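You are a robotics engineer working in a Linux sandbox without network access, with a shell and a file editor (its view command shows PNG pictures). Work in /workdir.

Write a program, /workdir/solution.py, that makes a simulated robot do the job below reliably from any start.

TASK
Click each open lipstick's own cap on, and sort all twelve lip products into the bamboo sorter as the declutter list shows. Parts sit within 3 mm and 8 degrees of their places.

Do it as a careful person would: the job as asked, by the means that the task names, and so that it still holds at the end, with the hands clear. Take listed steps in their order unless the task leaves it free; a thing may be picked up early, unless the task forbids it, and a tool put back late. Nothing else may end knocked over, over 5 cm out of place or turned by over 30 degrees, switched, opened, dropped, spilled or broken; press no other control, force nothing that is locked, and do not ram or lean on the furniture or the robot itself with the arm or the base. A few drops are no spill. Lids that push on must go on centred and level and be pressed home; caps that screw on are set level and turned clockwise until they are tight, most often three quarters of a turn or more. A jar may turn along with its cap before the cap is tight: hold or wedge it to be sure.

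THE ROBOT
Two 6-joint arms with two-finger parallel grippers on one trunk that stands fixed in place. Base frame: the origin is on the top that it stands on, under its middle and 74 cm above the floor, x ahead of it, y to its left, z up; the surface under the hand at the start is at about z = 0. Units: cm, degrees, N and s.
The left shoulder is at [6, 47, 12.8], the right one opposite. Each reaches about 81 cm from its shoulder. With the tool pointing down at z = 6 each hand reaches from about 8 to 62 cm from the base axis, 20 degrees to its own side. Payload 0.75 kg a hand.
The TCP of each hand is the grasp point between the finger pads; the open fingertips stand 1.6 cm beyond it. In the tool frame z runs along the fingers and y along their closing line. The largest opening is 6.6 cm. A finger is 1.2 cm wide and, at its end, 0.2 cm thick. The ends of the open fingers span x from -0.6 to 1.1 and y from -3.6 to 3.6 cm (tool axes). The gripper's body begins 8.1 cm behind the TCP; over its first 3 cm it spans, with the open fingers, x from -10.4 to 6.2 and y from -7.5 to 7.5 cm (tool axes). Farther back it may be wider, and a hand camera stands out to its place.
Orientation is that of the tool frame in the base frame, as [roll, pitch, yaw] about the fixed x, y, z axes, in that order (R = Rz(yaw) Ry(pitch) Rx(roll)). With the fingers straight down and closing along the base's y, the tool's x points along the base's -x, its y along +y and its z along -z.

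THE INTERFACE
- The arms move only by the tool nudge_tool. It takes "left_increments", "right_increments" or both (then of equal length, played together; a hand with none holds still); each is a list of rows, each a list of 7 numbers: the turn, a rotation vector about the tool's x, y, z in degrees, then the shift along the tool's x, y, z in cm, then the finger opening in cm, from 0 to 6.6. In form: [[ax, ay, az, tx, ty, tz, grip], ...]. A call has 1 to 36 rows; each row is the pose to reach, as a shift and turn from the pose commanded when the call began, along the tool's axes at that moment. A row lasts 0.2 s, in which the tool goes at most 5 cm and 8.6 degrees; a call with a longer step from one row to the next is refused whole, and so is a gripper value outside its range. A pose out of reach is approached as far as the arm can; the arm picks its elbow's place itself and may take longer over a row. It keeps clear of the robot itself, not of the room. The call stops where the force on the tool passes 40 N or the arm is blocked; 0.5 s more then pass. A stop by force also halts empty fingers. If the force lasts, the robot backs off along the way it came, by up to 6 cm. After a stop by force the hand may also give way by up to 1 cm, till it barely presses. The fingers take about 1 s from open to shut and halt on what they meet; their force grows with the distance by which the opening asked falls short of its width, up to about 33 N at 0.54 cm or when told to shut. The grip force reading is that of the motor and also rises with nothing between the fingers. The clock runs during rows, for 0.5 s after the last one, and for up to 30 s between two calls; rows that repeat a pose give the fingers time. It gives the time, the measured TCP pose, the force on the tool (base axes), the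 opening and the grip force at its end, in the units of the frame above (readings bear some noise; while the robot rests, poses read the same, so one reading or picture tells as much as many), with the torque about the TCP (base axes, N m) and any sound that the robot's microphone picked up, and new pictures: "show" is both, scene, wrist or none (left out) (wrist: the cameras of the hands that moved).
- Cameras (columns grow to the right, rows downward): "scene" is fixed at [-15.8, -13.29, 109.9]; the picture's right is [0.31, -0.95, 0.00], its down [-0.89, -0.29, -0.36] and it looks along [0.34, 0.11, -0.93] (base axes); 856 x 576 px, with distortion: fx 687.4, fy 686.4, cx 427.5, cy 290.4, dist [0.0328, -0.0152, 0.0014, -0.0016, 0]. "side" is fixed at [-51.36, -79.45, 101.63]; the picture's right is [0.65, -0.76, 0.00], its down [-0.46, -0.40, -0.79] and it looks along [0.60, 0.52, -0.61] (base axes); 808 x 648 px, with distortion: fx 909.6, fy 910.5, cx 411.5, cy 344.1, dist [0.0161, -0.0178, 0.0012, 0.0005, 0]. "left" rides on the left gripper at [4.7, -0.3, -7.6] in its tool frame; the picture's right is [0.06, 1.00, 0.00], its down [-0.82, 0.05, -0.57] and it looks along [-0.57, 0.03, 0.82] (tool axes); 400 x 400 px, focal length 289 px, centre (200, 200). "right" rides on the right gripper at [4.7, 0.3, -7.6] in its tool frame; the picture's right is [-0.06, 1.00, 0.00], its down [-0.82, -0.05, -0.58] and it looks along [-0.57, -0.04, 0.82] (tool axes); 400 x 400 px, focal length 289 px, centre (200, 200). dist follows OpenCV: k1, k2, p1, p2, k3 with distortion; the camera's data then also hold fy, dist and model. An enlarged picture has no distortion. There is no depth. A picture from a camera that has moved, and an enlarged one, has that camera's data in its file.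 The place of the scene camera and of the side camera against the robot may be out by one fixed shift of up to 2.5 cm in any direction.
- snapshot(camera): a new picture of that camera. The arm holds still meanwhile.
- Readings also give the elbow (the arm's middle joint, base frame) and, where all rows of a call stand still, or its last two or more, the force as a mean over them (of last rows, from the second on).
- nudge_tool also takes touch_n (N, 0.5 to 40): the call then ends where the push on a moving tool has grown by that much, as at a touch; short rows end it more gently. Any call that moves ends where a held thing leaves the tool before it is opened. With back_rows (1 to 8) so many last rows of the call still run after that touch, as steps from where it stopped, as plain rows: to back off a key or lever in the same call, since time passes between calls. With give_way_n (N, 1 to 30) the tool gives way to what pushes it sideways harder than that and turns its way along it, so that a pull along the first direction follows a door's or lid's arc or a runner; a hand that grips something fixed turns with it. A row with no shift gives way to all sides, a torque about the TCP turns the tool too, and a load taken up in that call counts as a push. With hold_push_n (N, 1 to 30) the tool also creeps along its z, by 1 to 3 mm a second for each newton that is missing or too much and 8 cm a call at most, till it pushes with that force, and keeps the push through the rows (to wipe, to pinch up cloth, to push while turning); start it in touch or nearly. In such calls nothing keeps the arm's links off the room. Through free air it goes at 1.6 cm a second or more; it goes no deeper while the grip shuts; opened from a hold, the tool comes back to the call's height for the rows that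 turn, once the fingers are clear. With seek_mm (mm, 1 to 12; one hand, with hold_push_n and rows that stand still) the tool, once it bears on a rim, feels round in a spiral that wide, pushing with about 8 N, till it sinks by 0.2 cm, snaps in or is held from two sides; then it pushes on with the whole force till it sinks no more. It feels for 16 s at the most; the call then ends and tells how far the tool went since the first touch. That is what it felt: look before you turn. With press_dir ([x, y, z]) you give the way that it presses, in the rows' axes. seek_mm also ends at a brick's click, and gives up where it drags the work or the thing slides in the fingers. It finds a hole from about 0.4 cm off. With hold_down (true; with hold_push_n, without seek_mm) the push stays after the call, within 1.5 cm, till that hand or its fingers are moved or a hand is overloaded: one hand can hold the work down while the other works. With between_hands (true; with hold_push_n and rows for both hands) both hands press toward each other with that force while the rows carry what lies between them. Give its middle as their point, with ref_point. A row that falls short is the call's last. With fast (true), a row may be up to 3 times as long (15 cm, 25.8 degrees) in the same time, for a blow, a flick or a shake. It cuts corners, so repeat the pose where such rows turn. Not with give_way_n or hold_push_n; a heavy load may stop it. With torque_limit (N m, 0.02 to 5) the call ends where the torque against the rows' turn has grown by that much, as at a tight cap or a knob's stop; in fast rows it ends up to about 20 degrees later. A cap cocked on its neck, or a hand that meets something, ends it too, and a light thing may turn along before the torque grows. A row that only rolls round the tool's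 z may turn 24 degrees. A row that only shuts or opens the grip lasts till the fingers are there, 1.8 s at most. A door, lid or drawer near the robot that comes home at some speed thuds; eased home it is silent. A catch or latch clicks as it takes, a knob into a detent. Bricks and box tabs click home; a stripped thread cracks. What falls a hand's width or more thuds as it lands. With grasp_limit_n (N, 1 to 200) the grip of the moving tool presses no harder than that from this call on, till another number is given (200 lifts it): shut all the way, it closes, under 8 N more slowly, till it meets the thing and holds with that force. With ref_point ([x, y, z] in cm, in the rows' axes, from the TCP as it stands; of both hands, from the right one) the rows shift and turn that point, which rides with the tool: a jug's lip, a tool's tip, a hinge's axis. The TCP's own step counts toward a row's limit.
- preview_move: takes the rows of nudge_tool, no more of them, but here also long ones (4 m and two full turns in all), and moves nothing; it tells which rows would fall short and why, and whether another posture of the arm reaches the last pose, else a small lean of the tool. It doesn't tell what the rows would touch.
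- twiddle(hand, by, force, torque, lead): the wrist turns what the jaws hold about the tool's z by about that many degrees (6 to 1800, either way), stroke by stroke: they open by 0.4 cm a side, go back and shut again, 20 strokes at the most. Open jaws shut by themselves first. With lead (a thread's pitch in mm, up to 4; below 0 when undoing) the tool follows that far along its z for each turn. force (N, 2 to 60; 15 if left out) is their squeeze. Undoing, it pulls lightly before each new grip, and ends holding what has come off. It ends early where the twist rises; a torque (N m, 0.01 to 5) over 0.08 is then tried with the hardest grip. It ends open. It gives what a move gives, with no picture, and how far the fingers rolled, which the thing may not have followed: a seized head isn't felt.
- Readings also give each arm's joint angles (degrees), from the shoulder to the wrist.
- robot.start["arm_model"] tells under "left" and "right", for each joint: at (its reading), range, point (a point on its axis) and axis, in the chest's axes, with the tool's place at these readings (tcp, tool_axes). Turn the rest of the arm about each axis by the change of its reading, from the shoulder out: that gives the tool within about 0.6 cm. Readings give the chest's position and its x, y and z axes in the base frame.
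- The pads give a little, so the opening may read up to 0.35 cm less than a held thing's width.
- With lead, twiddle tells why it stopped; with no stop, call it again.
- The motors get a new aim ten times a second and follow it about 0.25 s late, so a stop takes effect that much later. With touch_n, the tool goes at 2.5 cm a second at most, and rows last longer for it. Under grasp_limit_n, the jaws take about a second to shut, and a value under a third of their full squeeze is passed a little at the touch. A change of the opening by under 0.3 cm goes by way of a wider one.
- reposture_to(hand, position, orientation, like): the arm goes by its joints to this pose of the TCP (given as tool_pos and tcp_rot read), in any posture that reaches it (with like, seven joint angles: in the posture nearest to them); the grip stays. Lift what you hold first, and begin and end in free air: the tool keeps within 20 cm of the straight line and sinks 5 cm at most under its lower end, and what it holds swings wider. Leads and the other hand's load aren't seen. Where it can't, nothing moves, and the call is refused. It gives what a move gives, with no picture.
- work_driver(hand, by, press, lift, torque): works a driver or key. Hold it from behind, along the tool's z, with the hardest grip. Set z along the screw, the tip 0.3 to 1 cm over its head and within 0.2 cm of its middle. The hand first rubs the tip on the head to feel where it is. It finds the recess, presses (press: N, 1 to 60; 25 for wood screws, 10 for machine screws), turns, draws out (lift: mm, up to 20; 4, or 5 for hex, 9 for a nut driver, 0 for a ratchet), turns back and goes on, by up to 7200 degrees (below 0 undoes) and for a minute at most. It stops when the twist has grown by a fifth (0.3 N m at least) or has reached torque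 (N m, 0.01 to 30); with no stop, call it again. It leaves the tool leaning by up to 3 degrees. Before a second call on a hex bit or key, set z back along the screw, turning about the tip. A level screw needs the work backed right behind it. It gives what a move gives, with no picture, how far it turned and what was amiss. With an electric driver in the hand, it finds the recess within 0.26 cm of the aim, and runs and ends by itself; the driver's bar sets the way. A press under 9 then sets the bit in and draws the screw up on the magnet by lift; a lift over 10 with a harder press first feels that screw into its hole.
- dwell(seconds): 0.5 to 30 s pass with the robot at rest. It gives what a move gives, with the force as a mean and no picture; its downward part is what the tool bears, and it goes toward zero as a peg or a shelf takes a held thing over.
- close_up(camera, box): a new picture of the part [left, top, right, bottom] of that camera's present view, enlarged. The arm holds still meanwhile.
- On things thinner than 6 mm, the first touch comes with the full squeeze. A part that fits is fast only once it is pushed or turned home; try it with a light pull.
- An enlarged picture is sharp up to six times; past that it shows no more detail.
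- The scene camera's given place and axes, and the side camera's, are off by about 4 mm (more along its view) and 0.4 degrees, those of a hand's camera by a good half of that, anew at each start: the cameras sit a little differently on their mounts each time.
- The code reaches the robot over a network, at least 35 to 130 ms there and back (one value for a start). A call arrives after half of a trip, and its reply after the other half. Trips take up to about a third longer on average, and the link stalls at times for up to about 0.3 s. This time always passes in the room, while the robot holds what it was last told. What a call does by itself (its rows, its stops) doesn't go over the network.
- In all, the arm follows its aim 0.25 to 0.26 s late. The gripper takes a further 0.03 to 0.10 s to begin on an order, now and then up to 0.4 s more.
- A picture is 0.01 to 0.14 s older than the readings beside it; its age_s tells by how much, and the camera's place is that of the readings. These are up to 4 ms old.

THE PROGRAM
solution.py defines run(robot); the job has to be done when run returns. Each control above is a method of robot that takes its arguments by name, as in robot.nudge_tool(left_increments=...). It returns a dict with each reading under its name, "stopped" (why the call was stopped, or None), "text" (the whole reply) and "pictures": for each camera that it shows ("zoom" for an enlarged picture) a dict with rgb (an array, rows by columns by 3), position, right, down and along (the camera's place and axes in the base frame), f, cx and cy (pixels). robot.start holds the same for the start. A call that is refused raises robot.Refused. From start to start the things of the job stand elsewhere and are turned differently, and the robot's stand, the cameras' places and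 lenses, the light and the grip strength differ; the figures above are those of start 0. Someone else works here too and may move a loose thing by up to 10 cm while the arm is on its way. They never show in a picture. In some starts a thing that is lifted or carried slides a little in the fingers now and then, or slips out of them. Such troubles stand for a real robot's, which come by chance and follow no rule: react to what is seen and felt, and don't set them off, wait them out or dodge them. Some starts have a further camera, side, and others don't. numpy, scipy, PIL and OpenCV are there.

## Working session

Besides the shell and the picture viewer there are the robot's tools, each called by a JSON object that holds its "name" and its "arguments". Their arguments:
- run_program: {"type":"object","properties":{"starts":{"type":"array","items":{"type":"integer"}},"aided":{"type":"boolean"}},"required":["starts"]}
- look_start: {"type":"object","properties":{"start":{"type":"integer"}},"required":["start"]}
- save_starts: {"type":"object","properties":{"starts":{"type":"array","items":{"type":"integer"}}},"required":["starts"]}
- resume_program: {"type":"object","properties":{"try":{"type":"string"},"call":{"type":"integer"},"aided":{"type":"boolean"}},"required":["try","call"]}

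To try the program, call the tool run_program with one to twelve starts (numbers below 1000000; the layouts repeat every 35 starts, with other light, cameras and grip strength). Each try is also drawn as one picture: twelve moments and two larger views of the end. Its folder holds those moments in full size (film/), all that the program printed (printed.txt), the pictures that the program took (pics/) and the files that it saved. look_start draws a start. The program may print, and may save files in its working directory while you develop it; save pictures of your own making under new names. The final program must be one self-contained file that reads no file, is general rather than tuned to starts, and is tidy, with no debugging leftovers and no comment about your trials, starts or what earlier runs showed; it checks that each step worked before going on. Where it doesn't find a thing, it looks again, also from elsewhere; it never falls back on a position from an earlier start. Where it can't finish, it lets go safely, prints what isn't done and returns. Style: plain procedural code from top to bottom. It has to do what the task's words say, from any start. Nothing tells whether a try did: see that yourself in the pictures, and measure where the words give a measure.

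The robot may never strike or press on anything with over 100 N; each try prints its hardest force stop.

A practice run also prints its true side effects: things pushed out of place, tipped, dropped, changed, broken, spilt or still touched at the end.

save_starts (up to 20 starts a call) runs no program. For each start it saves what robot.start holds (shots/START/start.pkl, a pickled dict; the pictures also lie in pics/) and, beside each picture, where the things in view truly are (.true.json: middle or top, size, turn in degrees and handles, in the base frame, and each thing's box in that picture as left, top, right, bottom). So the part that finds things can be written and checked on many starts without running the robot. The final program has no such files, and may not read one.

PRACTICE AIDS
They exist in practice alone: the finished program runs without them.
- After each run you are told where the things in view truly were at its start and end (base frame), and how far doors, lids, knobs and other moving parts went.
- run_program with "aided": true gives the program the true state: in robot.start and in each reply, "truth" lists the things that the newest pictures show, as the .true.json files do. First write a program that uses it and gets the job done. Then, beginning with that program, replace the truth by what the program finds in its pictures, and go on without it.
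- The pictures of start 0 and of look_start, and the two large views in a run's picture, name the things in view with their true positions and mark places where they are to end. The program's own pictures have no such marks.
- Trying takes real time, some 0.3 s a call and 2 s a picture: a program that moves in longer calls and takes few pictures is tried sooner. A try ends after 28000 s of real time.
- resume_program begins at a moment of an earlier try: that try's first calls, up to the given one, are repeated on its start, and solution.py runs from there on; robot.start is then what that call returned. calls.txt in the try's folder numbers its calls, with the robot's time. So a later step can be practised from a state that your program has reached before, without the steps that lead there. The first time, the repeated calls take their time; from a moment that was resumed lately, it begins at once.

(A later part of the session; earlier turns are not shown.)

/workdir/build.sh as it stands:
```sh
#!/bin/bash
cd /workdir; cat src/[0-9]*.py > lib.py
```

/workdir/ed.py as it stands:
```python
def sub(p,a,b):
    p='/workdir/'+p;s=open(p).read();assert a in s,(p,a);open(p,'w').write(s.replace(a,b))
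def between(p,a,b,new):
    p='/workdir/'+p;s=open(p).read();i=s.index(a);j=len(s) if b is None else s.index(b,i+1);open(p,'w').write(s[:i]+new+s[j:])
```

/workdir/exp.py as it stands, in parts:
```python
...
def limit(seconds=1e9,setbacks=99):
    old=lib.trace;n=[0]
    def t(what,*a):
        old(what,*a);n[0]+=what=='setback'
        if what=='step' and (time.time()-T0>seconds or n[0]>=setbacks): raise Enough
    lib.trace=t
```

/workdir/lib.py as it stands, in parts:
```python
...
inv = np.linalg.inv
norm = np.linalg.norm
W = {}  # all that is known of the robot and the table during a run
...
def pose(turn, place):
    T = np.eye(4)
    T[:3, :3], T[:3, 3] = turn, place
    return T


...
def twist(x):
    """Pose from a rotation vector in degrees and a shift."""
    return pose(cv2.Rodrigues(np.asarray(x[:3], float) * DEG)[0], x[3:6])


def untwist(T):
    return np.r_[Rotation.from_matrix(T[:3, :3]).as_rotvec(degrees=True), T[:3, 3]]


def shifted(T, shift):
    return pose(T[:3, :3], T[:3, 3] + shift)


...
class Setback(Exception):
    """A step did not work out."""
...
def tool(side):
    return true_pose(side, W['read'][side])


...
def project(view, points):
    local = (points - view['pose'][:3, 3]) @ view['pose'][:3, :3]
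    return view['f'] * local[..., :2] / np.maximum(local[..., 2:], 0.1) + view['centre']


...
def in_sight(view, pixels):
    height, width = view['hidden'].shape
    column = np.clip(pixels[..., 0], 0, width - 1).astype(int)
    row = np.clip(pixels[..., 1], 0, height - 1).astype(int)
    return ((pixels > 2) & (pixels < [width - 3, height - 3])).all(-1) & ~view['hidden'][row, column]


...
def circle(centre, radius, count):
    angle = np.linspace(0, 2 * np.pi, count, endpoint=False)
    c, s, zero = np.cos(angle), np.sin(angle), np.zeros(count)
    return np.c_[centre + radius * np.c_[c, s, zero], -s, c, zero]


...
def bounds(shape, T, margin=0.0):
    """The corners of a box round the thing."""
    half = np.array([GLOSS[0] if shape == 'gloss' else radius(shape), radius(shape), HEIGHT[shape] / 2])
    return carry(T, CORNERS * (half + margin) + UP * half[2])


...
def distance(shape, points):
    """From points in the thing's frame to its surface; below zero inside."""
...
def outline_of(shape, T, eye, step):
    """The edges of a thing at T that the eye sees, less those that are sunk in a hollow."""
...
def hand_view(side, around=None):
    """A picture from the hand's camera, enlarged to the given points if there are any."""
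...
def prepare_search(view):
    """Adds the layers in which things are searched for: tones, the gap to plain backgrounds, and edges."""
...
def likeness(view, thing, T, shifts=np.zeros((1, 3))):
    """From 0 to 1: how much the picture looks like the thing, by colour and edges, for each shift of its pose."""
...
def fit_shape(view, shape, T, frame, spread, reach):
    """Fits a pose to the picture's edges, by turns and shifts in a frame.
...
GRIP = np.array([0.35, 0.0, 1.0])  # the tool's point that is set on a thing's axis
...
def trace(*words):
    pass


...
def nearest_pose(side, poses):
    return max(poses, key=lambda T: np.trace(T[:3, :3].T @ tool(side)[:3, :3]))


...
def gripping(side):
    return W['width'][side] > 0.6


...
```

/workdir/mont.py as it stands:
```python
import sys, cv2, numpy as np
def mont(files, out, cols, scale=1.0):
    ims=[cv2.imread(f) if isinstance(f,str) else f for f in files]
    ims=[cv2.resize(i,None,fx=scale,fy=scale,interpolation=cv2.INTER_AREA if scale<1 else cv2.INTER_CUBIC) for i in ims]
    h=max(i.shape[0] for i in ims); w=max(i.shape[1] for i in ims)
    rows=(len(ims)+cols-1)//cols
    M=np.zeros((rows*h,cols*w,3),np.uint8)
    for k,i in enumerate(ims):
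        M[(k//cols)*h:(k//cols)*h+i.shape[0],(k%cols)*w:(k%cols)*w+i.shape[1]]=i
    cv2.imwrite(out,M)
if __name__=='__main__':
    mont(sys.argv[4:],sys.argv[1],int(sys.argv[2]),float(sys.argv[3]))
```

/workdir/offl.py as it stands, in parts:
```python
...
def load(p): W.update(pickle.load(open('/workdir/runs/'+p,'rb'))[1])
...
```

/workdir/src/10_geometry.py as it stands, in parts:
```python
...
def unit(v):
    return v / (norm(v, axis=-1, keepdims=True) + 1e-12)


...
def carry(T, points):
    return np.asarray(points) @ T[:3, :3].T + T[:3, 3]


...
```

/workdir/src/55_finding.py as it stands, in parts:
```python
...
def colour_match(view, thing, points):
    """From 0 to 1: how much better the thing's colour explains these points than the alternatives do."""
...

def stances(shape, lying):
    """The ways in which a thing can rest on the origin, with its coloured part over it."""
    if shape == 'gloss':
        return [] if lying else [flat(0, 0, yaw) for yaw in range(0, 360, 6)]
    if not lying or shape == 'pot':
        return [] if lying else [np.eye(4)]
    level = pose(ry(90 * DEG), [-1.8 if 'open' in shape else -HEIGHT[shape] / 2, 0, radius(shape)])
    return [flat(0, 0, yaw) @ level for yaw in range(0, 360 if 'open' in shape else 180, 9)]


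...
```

View /workdir/v/a.png

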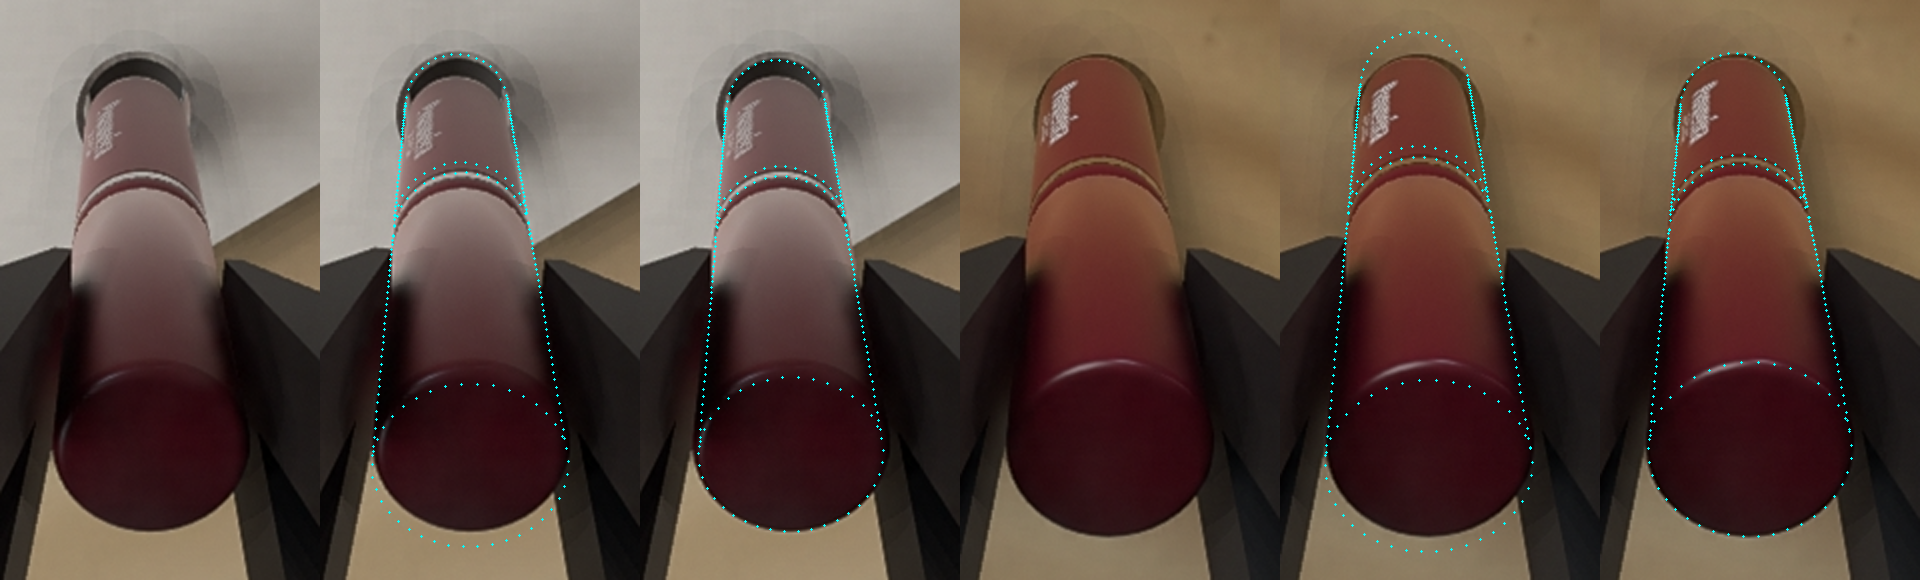

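```bash
cd /workdir && cat > /tmp/e.py <<'EOF'
from ed import *
between('src/70_handling.py',"def sight_held(","def nearest_pose(",'''def fit_held(view, thing, widely):
    """The held thing's pose in the picture, near where it was or anywhere between the fingers, and the share on edges."""
    frame = view['tool'] @ pose(np.eye(3), GRIP)
    before = inv(frame) @ view['tool'] @ thing['in_hand']
    starts = [frame @ twist([0, angle, 0, shift, 0, 0]) @ before
              for angle, shift in ((0, 0), (-2.5, 0), (2.5, 0), (0, -0.15), (0, 0.15), (-2, -0.13), (2, 0.13))]
    if widely:
        steps, found = np.arange(-1.8, 1.9, 0.15), []
        shifts = np.stack(np.meshgrid(steps, 0, steps), -1).reshape(-1, 3) @ frame[:3, :3].T
        for angle in (0, -7, 7, -14, 14, -22, 22, -32, 32, -45, 45):
            swung = frame @ twist([0, angle, 0, 0, 0, 0]) @ before
            scores = likeness(view, thing, swung, shifts)
            found.append((scores.max() + (angle == 0), shifted(swung, shifts[scores.argmax()])))
        starts[1:] = [start for _, start in sorted(found, key=lambda item: -item[0])[:6]]
    fits = [fit_shape(view, thing['shape'], start, frame, [0.7, 3, 0.7, 0.2, 0.06, 0.2], 0.15) for start in starts]

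    def merit(fit):
        T, share, count = fit
        change = untwist(inv(frame) @ T @ inv(before))
        explained = (share - 0.3) * min(1.2, count / (fits[0][2] + 1))
        return likeness(view, thing, T)[0] + 1.5 * explained - 0.005 * norm(change[:3]) - 0.1 * norm(change[3:])

    return max(fits, key=merit)[:2]


def sight_held(side):
    """Finds how the thing sits in the fingers. It may have slid or swung in them."""
    thing = W['held'][side]
    if not gripping(side):
        raise Setback(f"{thing['name']} is not in the fingers")
    for margin, enough in ((0.7, 0.64), (2.5, 1.1), (0.7, 0.4)):
        view = hand_view(side, bounds(thing['shape'], tool(side) @ thing['in_hand'], margin))
        prepare_search(view)
        T, share = fit_held(view, thing, margin > 1)
        trace('held', thing, view, T, likeness(view, thing, T)[0], share)
        if share > enough or margin > 1:
            thing['in_hand'] = inv(view['tool']) @ T
        if share > enough:
            return
    raise Setback(f"{thing['name']} cannot be made out in the fingers")


''')
EOF
python3 /tmp/e.py && ./build.sh && export OMP_NUM_THREADS=1 OPENBLAS_NUM_THREADS=1 && cat > t_held.py <<'EOF'
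import sys;sys.path.insert(0,'/workdir')
from lib import *
import lib,pickle,glob,time,re
np.set_printoptions(linewidth=220,suppress=True,precision=2)
for r in sys.argv[1:]:
  run=glob.glob(f'runs/{r}_*')[0];W.update(pickle.load(open(sorted(glob.glob(run+'/s*.pkl'))[0],'rb'))[1]);fresh=True
  for line in open(run+'/log.txt'):
    if ' width ' in line: fresh=True
    m=re.match(r'\[(\d+)\|\d+\] held',line)
    if not m: continue
    v=pickle.load(open(f'{run}/d/{int(m[1]):04d}.pkl','rb'));v['log']=np.log(v['rgb'].astype(np.float32)+6);t=v['thing']
    if fresh: ih=ih0=t['in_hand'];print()
    fresh=False;t['in_hand']=ih;t0=time.time();prepare_search(v);T,sh=fit_held(v,t,False);ih=inv(v['tool'])@T
    print(f"{m[1]} {t['shape']} {sh:.2f} {untwist(ih@inv(ih0))[1]:.1f}",(ih-ih0)[:3,3],end=' | ')
EOF
python3 t_held.py 024 026 | sed 's/| [0-9]* [a-z ]* /| /g' | cut -c1-330
```

```text
147 slim cap 0.94 -0.3 [-0.02  0.01  0.12] | 0.91 -0.1 [-0.01  0.    0.11] | 0.90 -0.1 [-0.01 -0.    0.11] | 
176 wide cap 0.84 0.1 [-0.   -0.01  0.07] | 0.95 -0.2 [ 0.01 -0.01  0.06] | 0.93 -0.2 [ 0.   -0.    0.06] | 0.92 -0.1 [ 0.01 -0.    0.06] | 0.95 -0.1 [ 0.01 -0.    0.06] | 0.96 -0.1 [ 0.01 -0.01  0.06] | 
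213 slim cap 0.95 -0.6 [ 0.09  0.01 -0.16] | 0.97 -0.5 [ 0.1   0.01 -0.18] | 0.89 0.2 [ 0.14  0.   -0.17] | 
288 gloss 0.74 -1.9 [-0.02 -0.04 -0.25] | 0.79 0.8 [ 0.08 -0.03 -0.12] | 0.76 0.9 [ 0.08 -0.03 -0.11] | 
313 gloss 0.74 -0.4 [-0.1  -0.03  0.1 ] | 0.78 -0.5 [-0.11 -0.    0.1 ] | 0.75 0.1 [-0.23 -0.03  0.03] | 
337 pot 0.84 -0.7 [ 0.01 -0.03 -0.52] | 0.91 -0.2 [ 0.02 -0.03 -0.51] | 0.92 -0.1 [ 0.03 -0.03 -0.51] | 0.91 -0.1 [ 0.02 -0.03 -0.51] | 0.90 -0.3 [ 0.03 -0.02 -0.53] | 0.90 -0.6 [ 0.02 -0.02 -0.54] | 0.75 -2.4 [ 0.03 -0.03 -0.22] | 0.88 -3.7 [ 0.01 -0.03 -0.17] | 0.89 -3.6 [ 0.01 -0.04 -0.16] | 
394 pot 0.87 -0.2 [ 0.15  0.02 -0.18] | 0.86 -0.7 [ 0.13  0.01 -0.16] | 0.85 -0.3 [ 0.15  0.01 -0.18] | 0.83 0.2 [ 0.16  0.01 -0.2 ] | 0.85 -1.0 [ 0.14  0.01 -0.18] | 0.88 -0.9 [ 0.14  0.01 -0.18] | 0.87 -1.0 [ 0.14  0.01 -0.21] | 0.46 -3.8 [ 0.38 -0.01 -0.45] | 0.62 -7.1 [ 0.27 -0.02 -0.41] | 0.76 -10.1 [ 0.21  0.01 -0.41] | 0.
470 pot 0.87 -0.3 [0.01 0.01 0.01] | 0.88 0.5 [0.02 0.01 0.02] | 0.91 0.5 [0.05 0.   0.17] | 
495 pot 0.90 -0.8 [-0.04 -0.02 -0.23] | 0.87 0.7 [-0.02 -0.02 -0.22] | 0.88 0.6 [-0.02 -0.02 -0.23] | 
521 pot 0.88 1.0 [-0.08 -0.03  0.11] | 0.91 1.2 [-0.07 -0.03  0.11] | 0.93 1.2 [-0.07 -0.03  0.11] | 
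548 wide 0.91 -0.8 [-0.   -0.03  0.05] | 0.85 -0.6 [ 0.01 -0.04  0.06] | 0.77 -0.6 [ 0.02 -0.03  0.06] | 
576 wide 0.82 -0.5 [-0.12 -0.07  0.19] | 0.74 -0.1 [-0.07 -0.07  0.17] | 0.75 3.1 [ 0.24 -0.05  0.14] | 
603 slim 0.80 -2.4 [-0.32  0.01  0.16] | 0.88 -2.3 [-0.27 -0.01  0.1 ] | 0.79 -3.3 [-0.44  0.06  0.14] | 0.86 -2.8 [-0.34  0.02  0.1 ] | 0.83 -2.4 [-0.3   0.02  0.13] | 0.81 -2.6 [-0.32  0.01  0.12] | 
```

```bash
cd /workdir && export OMP_NUM_THREADS=1 OPENBLAS_NUM_THREADS=1 && cat > /tmp/a.py <<'EOF'
import sys;sys.path.insert(0,'/workdir')
from lib import *
import lib,pickle,glob,time
from mont import mont
np.set_printoptions(linewidth=220,suppress=True,precision=2)
W.update(pickle.load(open('runs/026_start0/s563.pkl','rb'))[1])
ims=[]
for n in (578,582):
    v=pickle.load(open(f'runs/026_start0/d/{n:04d}.pkl','rb'));v['log']=np.log(v['rgb'].astype(np.float32)+6)
    t=v['thing'];prepare_search(v);T,sh=fit_held(v,t,False)
    for X in (None,v['T'],T):
        im=cv2.resize(v['rgb'][30:350,120:290],None,fx=2,fy=2,interpolation=cv2.INTER_CUBIC)
        if X is not None:
          print(likeness(v,t,X))
          for u in (project(v,outline_of('wide',X,v['pose'][:3,3],.12)[:,:3])-[120,30]+.5)*2: cv2.circle(im,(int(u[0]),int(u[1])),1,(0,255,255),-1)
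        ims.append(im[:,:,::-1])
mont(ims,'v/a.png',6,1)
EOF
python3 /tmp/a.py
```

```text
[0.89]
[0.89]
[0.89]
[0.88]
```

View /workdir/v/a.png

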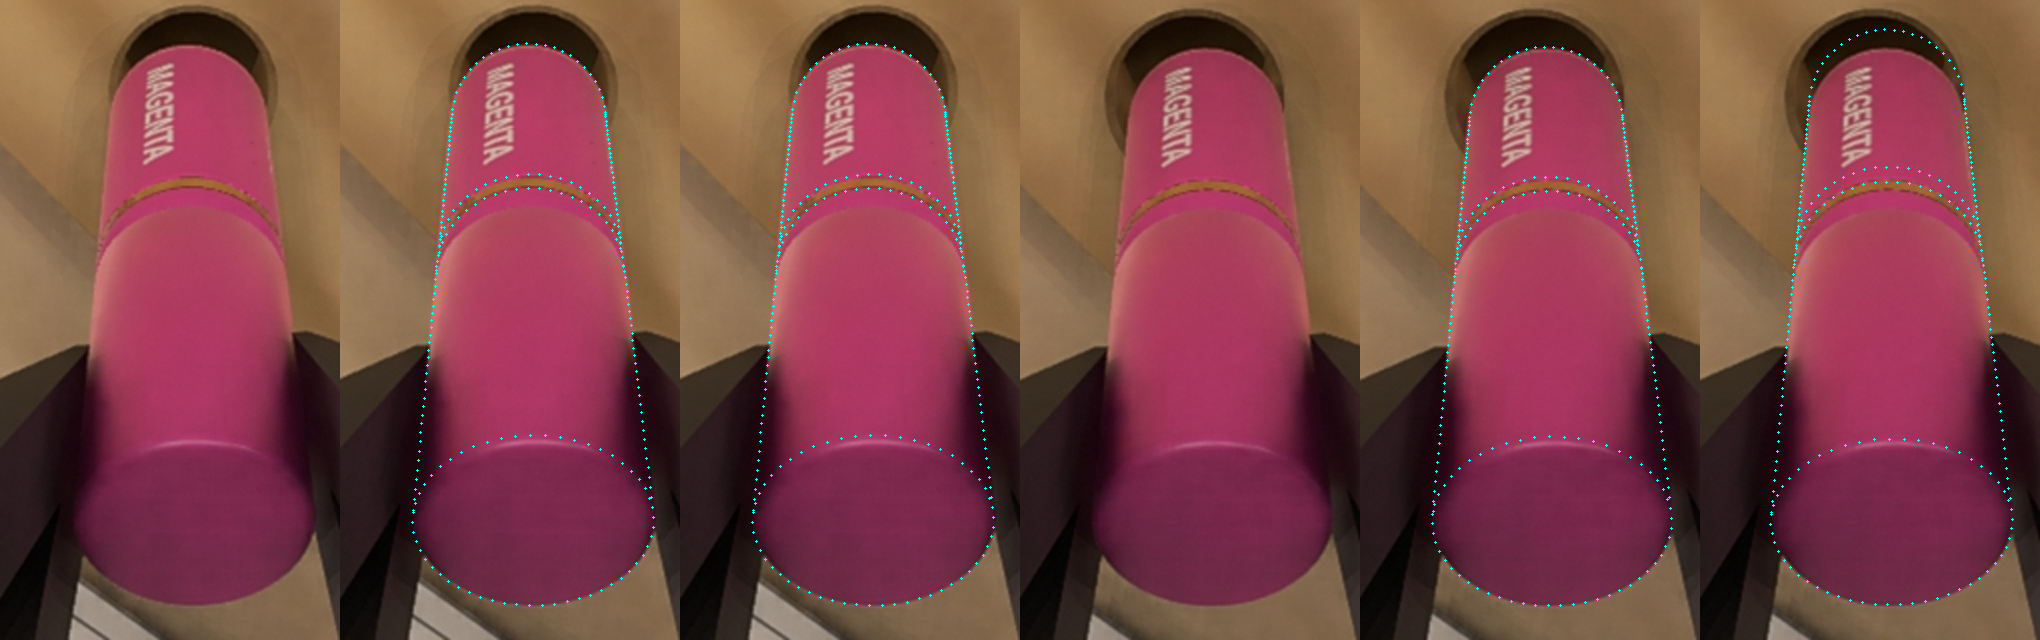

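```bash
cd /workdir && cat > /tmp/e.py <<'EOF'
from ed import *
sub('src/55_finding.py',"def stances(",'''def snugness(view, thing, T):
    """How much more of the thing's colour there is just inside of its silhouette than just outside."""
    eye = view['pose'][:3, 3]
    edges = outline_of(thing['shape'], T, eye, 0.15)
    edges = edges[in_sight(view, project(view, edges[:, :3]))]
    rays = unit(edges[:, :3] - eye)
    sides = edges[:, :3] + np.array([0.07, -0.07])[:, None, None] * unit(np.cross(edges[:, 3:], rays))
    along = sides[:, :, None] + rays[:, None] * np.sinh(np.linspace(-4, 4, 31))[:, None] / 4
    hit = (distance(thing['shape'], carry(inv(T), along)).min(2) < 0).astype(float)
    inward = hit[0] - hit[1]
    return inward @ np.subtract(*colour_match(view, thing, sides)) / (np.abs(inward).sum() + 5)


def stances(''')
sub('src/70_handling.py',"""        return likeness(view, thing, T)[0] + 1.5 * explained - 0.005 * norm(change[:3]) - 0.1 * norm(change[3:])
""","""        return (likeness(view, thing, T)[0] + snugness(view, thing, T) + 1.5 * explained
                - 0.005 * norm(change[:3]) - 0.02 * min(norm(change[:3]), 3) - 0.1 * norm(change[3:]))
""")
EOF
python3 /tmp/e.py && ./build.sh && export OMP_NUM_THREADS=1 OPENBLAS_NUM_THREADS=1 && time python3 t_held.py 025 026 | sed 's/| [0-9]* [a-z ]* /| /g' | cut -c1-250
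```

```text
213 slim cap 0.92 -0.6 [ 0.07  0.02 -0.13] | 0.97 -0.6 [ 0.09  0.02 -0.15] | 0.94 -0.4 [ 0.09  0.01 -0.15] | 0.94 -0.5 [ 0.09  0.02 -0.15] | 
246 gloss 0.85 -1.8 [ 0.11 -0.03 -0.06] | 0.87 -3.5 [ 0.15 -0.04  0.26] | 0.87 -3.9 [ 0.22 -0.04  0.22] | 0.86 -4.0 [ 0.2  -0.03  0.26] | 0.86 -3.9 [ 0.22 -0.03  0.23] | 0.88 -4.0 [ 0.22 -0.02  0.23] | 0.85 -7.3 [ 0.12 -0.04  0.24] | 0.83 -6.7 [ 0.14
288 gloss 0.85 -0.7 [-0.04 -0.01 -0.25] | 
288 gloss 0.74 -1.9 [-0.02 -0.04 -0.25] | 0.79 0.8 [ 0.08 -0.03 -0.12] | 0.76 0.8 [ 0.08 -0.03 -0.11] | 
313 gloss 0.74 -0.4 [-0.1  -0.03  0.1 ] | 0.78 -0.5 [-0.11 -0.    0.1 ] | 0.72 -0.6 [-0.11 -0.02  0.09] | 
337 pot 0.84 -0.7 [ 0.01 -0.03 -0.52] | 0.91 -0.2 [ 0.02 -0.03 -0.51] | 0.92 -0.1 [ 0.03 -0.03 -0.51] | 0.91 -0.1 [ 0.02 -0.03 -0.51] | 0.90 -0.3 [ 0.03 -0.02 -0.53] | 0.90 -0.6 [ 0.02 -0.02 -0.54] | 0.75 -2.4 [ 0.03 -0.03 -0.22] | 0.88 -3.7 [ 0.01 -
394 pot 0.87 -0.2 [ 0.15  0.02 -0.18] | 0.86 -0.7 [ 0.13  0.01 -0.16] | 0.85 -0.3 [ 0.15  0.01 -0.18] | 0.83 0.2 [ 0.16  0.01 -0.2 ] | 0.85 -1.0 [ 0.14  0.01 -0.18] | 0.88 -0.9 [ 0.14  0.01 -0.18] | 0.87 -1.0 [ 0.14  0.01 -0.21] | 0.46 -3.8 [ 0.38 -0
470 pot 0.87 -0.3 [0.01 0.01 0.01] | 0.88 0.5 [0.02 0.01 0.02] | 0.91 0.5 [0.05 0.   0.17] | 
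495 pot 0.90 -0.8 [-0.04 -0.02 -0.23] | 0.87 0.7 [-0.02 -0.02 -0.22] | 0.88 0.6 [-0.02 -0.02 -0.23] | 
521 pot 0.88 1.0 [-0.08 -0.03  0.11] | 0.91 1.2 [-0.07 -0.03  0.11] | 0.93 1.2 [-0.07 -0.03  0.11] | 
548 wide 0.91 -0.8 [-0.   -0.03  0.05] | 0.85 -0.6 [ 0.01 -0.04  0.06] | 0.77 -0.6 [ 0.02 -0.03  0.06] | 
576 wide 0.82 -0.5 [-0.12 -0.07  0.19] | 0.74 -0.1 [-0.07 -0.07  0.17] | 0.69 -0.0 [-0.07 -0.07  0.19] | 
603 slim 0.80 -2.4 [-0.32  0.01  0.16] | 0.88 -2.3 [-0.27 -0.01  0.1 ] | 0.83 -2.5 [-0.31  0.02  0.11] | 0.86 -2.8 [-0.34  0.02  0.09] | 0.84 -2.3 [-0.3   0.02  0.14] | 0.81 -2.6 [-0.32  0.01  0.13] | 
real	0m25.793s
user	0m24.504s
sys	0m0.933s
```

```bash
cd /workdir && cat > solution.py <<'EOF'
import sys; sys.path.insert(0,'/workdir')
from exp import *
def run(robot):
    limit(3300,9)
    try: lib.run(robot)
    except Enough: print('enough')
EOF
```

```text
(no output)
```

{"name": "run_program", "arguments": {"starts": [1,3,5,6]}}

```text
start 1: the program ran to its end; ended at 1248 s after 799 calls; force stops 0; side effects: none; picture: runs/027_start1/film.png
truly, at the start (base frame, cm): slim wine lipstick middle [40.6, 33.4, 4.8], turned -90.0 degrees; slim sand lipstick middle [40.6, 42.6, 4.8], turned -90.0 degrees; slim tangerine lipstick middle [35.4, 38.0, 4.8], turned -90.0 degrees; toffee lipstick middle [46.2, 19.5, 3.4], turned 100.0 degrees; magenta lipstick middle [32.4, 50.8, 3.4], turned -43.0 degrees; grape lipstick middle [25.2, 35.3, 3.4], turned 143.0 degrees; lemon balm pot middle [50.7, -22.1, 1.2], turned -63.0 degrees; blueberry balm pot middle [41.8, -45.4, 1.2], turned 96.0 degrees; lime balm pot middle [22.7, -21.9, 1.2], turned -63.0 degrees; square aqua gloss middle [28.6, -44.9, 0.9], turned -178.0 degrees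; square ruby gloss middle [18.7, -32.2, 0.9], turned -70.0 degrees; square amber gloss middle [55.6, -31.0, 0.9], turned -57.0 degrees; slim wine lipstick cap middle [21.0, 36.2, 2.1], turned 150.0 degrees; slim sand lipstick cap middle [41.5, 50.2, 2.1], turned -171.0 degrees; slim tangerine lipstick cap middle [44.6, 41.1, 2.1], turned 64.0 degrees; toffee lipstick cap middle [25.7, 39.3, 1.9], turned -180.0 degrees
truly, at the end (base frame, cm): slim wine lipstick middle [40.0, 19.0, 4.9], turned -108.0 degrees; slim sand lipstick middle [40.0, 6.2, 4.9], turned -131.0 degrees; slim tangerine lipstick middle [40.1, -6.6, 4.9], turned -132.0 degrees; toffee lipstick middle [40.0, 13.0, 4.2], turned 106.0 degrees; magenta lipstick middle [40.0, 0.2, 4.2], turned -108.0 degrees; grape lipstick middle [40.0, -12.5, 4.2], turned 77.0 degrees; lemon balm pot middle [35.0, 16.1, 3.3], turned -45.0 degrees; blueberry balm pot middle [35.1, 3.3, 3.3], turned 123.0 degrees; lime balm pot middle [35.1, -9.5, 3.3], turned -57.0 degrees; square aqua gloss middle [30.5, 15.9, 3.2], turned -90.0 degrees; square ruby gloss middle [30.6, 3.4, 3.2], turned -90.0 degrees; square amber gloss middle [30.7, -9.4, 3.2], turned 90.0 degrees; slim wine lipstick cap middle [40.0, 19.0, 7.5], turned 133.0 degrees; slim sand lipstick cap middle [40.0, 6.2, 7.5], turned 135.0 degrees; slim tangerine lipstick cap middle [40.1, -6.6, 7.5], turned 6.0 degrees; toffee lipstick cap middle [40.0, 13.0, 6.2], turned -150.0 degrees
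Setback: the MAYBE wide lipstick's cap is not where it was
Setback: the GIVE AWAY gloss cannot be brought to its place as it is held
Setback: the GIVE AWAY gloss cannot be brought to its place as it is held
All six caps are on and all twelve products are in the sorter.

start 3: the program ran to its end; ended at 1160 s after 733 calls; force stops 0; side effects: none; picture: runs/027_start3/film.png
truly, at the start (base frame, cm): slim wine lipstick middle [40.6, 33.4, 4.8], turned -90.0 degrees; slim sand lipstick middle [40.6, 42.6, 4.8], turned -90.0 degrees; slim tangerine lipstick middle [35.4, 38.0, 4.8], turned -90.0 degrees; toffee lipstick middle [38.6, 52.2, 3.4], turned -125.0 degrees; magenta lipstick middle [24.4, 36.6, 3.4], turned -71.0 degrees; grape lipstick middle [20.3, 19.2, 3.4], turned -99.0 degrees; lemon balm pot middle [40.1, -23.8, 1.6], turned -106.0 degrees; blueberry balm pot middle [33.4, -36.4, 1.6], turned -26.0 degrees; lime balm pot middle [48.4, -39.0, 1.2], turned -106.0 degrees; square aqua gloss middle [22.6, -33.0, 0.9], turned -92.0 degrees; square ruby gloss middle [18.9, -3.2, 0.9], turned -61.0 degrees; square amber gloss middle [50.8, -24.2, 0.9], turned -43.0 degrees; slim wine lipstick cap middle [47.0, 32.9, 2.1], turned 145.0 degrees; slim sand lipstick cap middle [44.0, 29.5, 2.1], turned -162.0 degrees; slim tangerine lipstick cap middle [33.6, 52.3, 2.1], turned 132.0 degrees; toffee lipstick cap middle [45.1, 45.0, 1.9], turned 24.0 degrees
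truly, at the end (base frame, cm): slim wine lipstick middle [40.0, 19.0, 4.9], turned -109.0 degrees; slim sand lipstick middle [40.0, 6.1, 4.9], turned -132.0 degrees; slim tangerine lipstick middle [40.0, -6.6, 4.9], turned -132.0 degrees; toffee lipstick middle [40.0, 13.0, 4.2], turned -108.0 degrees; magenta lipstick middle [24.4, 36.6, 3.4], turned -71.0 degrees; grape lipstick middle [40.0, -12.6, 4.2], turned -116.0 degrees; lemon balm pot middle [35.1, 16.1, 3.3], turned -39.0 degrees; blueberry balm pot middle [35.1, 3.1, 3.3], turned -9.0 degrees; lime balm pot middle [35.1, -9.7, 3.3], turned -75.0 degrees; square aqua gloss middle [30.6, 15.9, 3.2], turned -91.0 degrees; square ruby gloss middle [30.6, 3.1, 3.2], turned -90.0 degrees; square amber gloss middle [30.5, -9.7, 3.2], turned -90.0 degrees; slim wine lipstick cap middle [40.0, 19.0, 7.5], turned 125.0 degrees; slim sand lipstick cap middle [40.0, 6.1, 7.5], turned -132.0 degrees; slim tangerine lipstick cap middle [40.0, -6.6, 7.5], turned 53.0 degrees; toffee lipstick cap middle [40.0, 13.0, 6.2], turned -8.0 degrees
Setback: the MAYBE wide lipstick is not where it was
Not done: the MAYBE wide lipstick is not capped and not sorted

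start 5: the program ran to its end; ended at 1167 s after 762 calls; force stops 0; side effects: none; picture: runs/027_start5/film.png
truly, at the start (base frame, cm): slim wine lipstick middle [40.6, 33.4, 4.8], turned -90.0 degrees; slim sand lipstick middle [40.6, 42.6, 4.8], turned -90.0 degrees; slim tangerine lipstick middle [35.4, 38.0, 4.8], turned -90.0 degrees; toffee lipstick middle [10.1, 5.6, 3.4], turned -102.0 degrees; magenta lipstick middle [45.0, 26.8, 3.4], turned 173.0 degrees; grape lipstick middle [19.6, 42.5, 3.4], turned 153.0 degrees; lemon balm pot middle [21.8, -22.0, 1.2], turned -143.0 degrees; blueberry balm pot middle [60.9, -39.5, 1.2], turned -57.0 degrees; lime balm pot middle [21.7, -14.2, 1.2], turned 52.0 degrees; square aqua gloss middle [47.5, -25.8, 0.9], turned 84.0 degrees; square ruby gloss middle [34.8, -28.1, 1.3], turned -92.0 degrees; square amber gloss middle [29.8, -27.8, 1.3], turned -88.0 degrees; slim wine lipstick cap middle [25.6, 37.3, 2.1], turned 67.0 degrees; slim sand lipstick cap middle [45.4, 13.6, 2.1], turned 46.0 degrees; slim tangerine lipstick cap middle [46.2, 45.3, 2.1], turned 55.0 degrees; toffee lipstick cap middle [21.8, 34.0, 1.9], turned -117.0 degrees
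truly, at the end (base frame, cm): slim wine lipstick middle [40.1, 18.9, 4.9], turned -109.0 degrees; slim sand lipstick middle [40.0, 6.3, 4.9], turned -133.0 degrees; slim tangerine lipstick middle [40.0, -6.6, 4.9], turned -129.0 degrees; toffee lipstick middle [40.1, 13.0, 4.2], turned -59.0 degrees; magenta lipstick middle [40.0, 0.2, 4.2], turned 142.0 degrees; grape lipstick middle [40.0, -12.5, 4.2], turned 75.0 degrees; lemon balm pot middle [35.1, 15.9, 3.3], turned -87.0 degrees; blueberry balm pot middle [35.1, 3.3, 3.3], turned -15.0 degrees; lime balm pot middle [35.0, -9.6, 3.3], turned 70.0 degrees; square aqua gloss middle [30.6, 15.8, 3.2], turned 90.0 degrees; square ruby gloss middle [30.5, 3.2, 3.2], turned -90.0 degrees; square amber gloss middle [30.5, -9.5, 3.2], turned -90.0 degrees; slim wine lipstick cap middle [40.1, 18.9, 7.5], turned 84.0 degrees; slim sand lipstick cap middle [40.0, 6.3, 7.5], turned 15.0 degrees; slim tangerine lipstick cap middle [40.0, -6.6, 7.5], turned 3.0 degrees; toffee lipstick cap middle [40.1, 13.0, 6.2], turned -50.0 degrees
Setback: the KEEP wide lipstick's cap is not where it was
Setback: the left arm did not follow
Setback: the GIVE AWAY slim lipstick does not go into its place
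All six caps are on and all twelve products are in the sorter.

start 6: the program ran to its end; ended at 1617 s after 997 calls; force stops 0; side effects: none; picture: runs/027_start6/film.png
truly, at the start (base frame, cm): slim wine lipstick middle [41.3, 27.1, 4.8], turned -95.0 degrees; slim sand lipstick middle [42.1, 36.2, 4.8], turned -95.0 degrees; slim tangerine lipstick middle [36.5, 32.1, 4.8], turned -95.0 degrees; toffee lipstick middle [23.6, 26.6, 3.4], turned -27.0 degrees; magenta lipstick middle [46.9, 6.2, 3.4], turned -11.0 degrees; grape lipstick middle [37.8, 45.5, 3.4], turned -159.0 degrees; lemon balm pot middle [40.9, -41.7, 1.6], turned -157.0 degrees; blueberry balm pot middle [22.2, -39.9, 1.2], turned -83.0 degrees; lime balm pot middle [55.4, -35.1, 1.2], turned 109.0 degrees; square aqua gloss middle [34.1, -33.7, 1.3], turned -44.0 degrees; square ruby gloss middle [16.7, -1.3, 0.9], turned 19.0 degrees; square amber gloss middle [15.6, -25.6, 0.9], turned -1.0 degrees; slim wine lipstick cap middle [48.3, 21.6, 2.1], turned -30.0 degrees; slim sand lipstick cap middle [48.8, 40.3, 2.1], turned -17.0 degrees; slim tangerine lipstick cap middle [26.5, 31.2, 2.1], turned -6.0 degrees; toffee lipstick cap middle [45.5, 43.8, 1.9], turned 65.0 degrees
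truly, at the end (base frame, cm): slim wine lipstick middle [40.0, 14.0, 4.9], turned -121.0 degrees; slim sand lipstick middle [21.7, -6.2, 4.1], turned -153.0 degrees; slim tangerine lipstick middle [40.0, -11.6, 4.9], turned -97.0 degrees; toffee lipstick middle [40.0, 8.1, 4.2], turned -33.0 degrees; magenta lipstick middle [40.0, -4.8, 4.2], turned -17.0 degrees; grape lipstick middle [40.0, -17.6, 4.2], turned 85.0 degrees; lemon balm pot middle [35.2, 11.0, 3.3], turned -115.0 degrees; blueberry balm pot middle [35.1, -1.7, 3.3], turned -65.0 degrees; lime balm pot middle [35.1, -14.6, 3.3], turned 139.0 degrees; square aqua gloss middle [30.7, 11.0, 3.2], turned 90.0 degrees; square ruby gloss middle [30.6, -1.7, 3.2], turned 90.0 degrees; square amber gloss middle [30.7, -14.5, 3.2], turned 89.0 degrees; slim wine lipstick cap middle [40.0, 14.0, 7.5], turned -25.0 degrees; slim sand lipstick cap middle [48.8, 40.3, 2.1], turned -17.0 degrees; slim tangerine lipstick cap middle [40.0, -11.6, 7.5], turned -62.0 degrees; toffee lipstick cap middle [40.0, 8.1, 6.2], turned 22.0 degrees
Setback: the GIVE AWAY wide lipstick's cap is not where it was
Setback: the MAYBE slim lipstick's cap does not click on
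Setback: the MAYBE slim lipstick is not where it was
Setback: the MAYBE slim lipstick is not where it was
Setback: the MAYBE slim lipstick is not where it was
Setback: the MAYBE slim lipstick is not where it was
Setback: the MAYBE slim lipstick is not where it was
Not done: the MAYBE slim lipstick is not capped and not sorted
```

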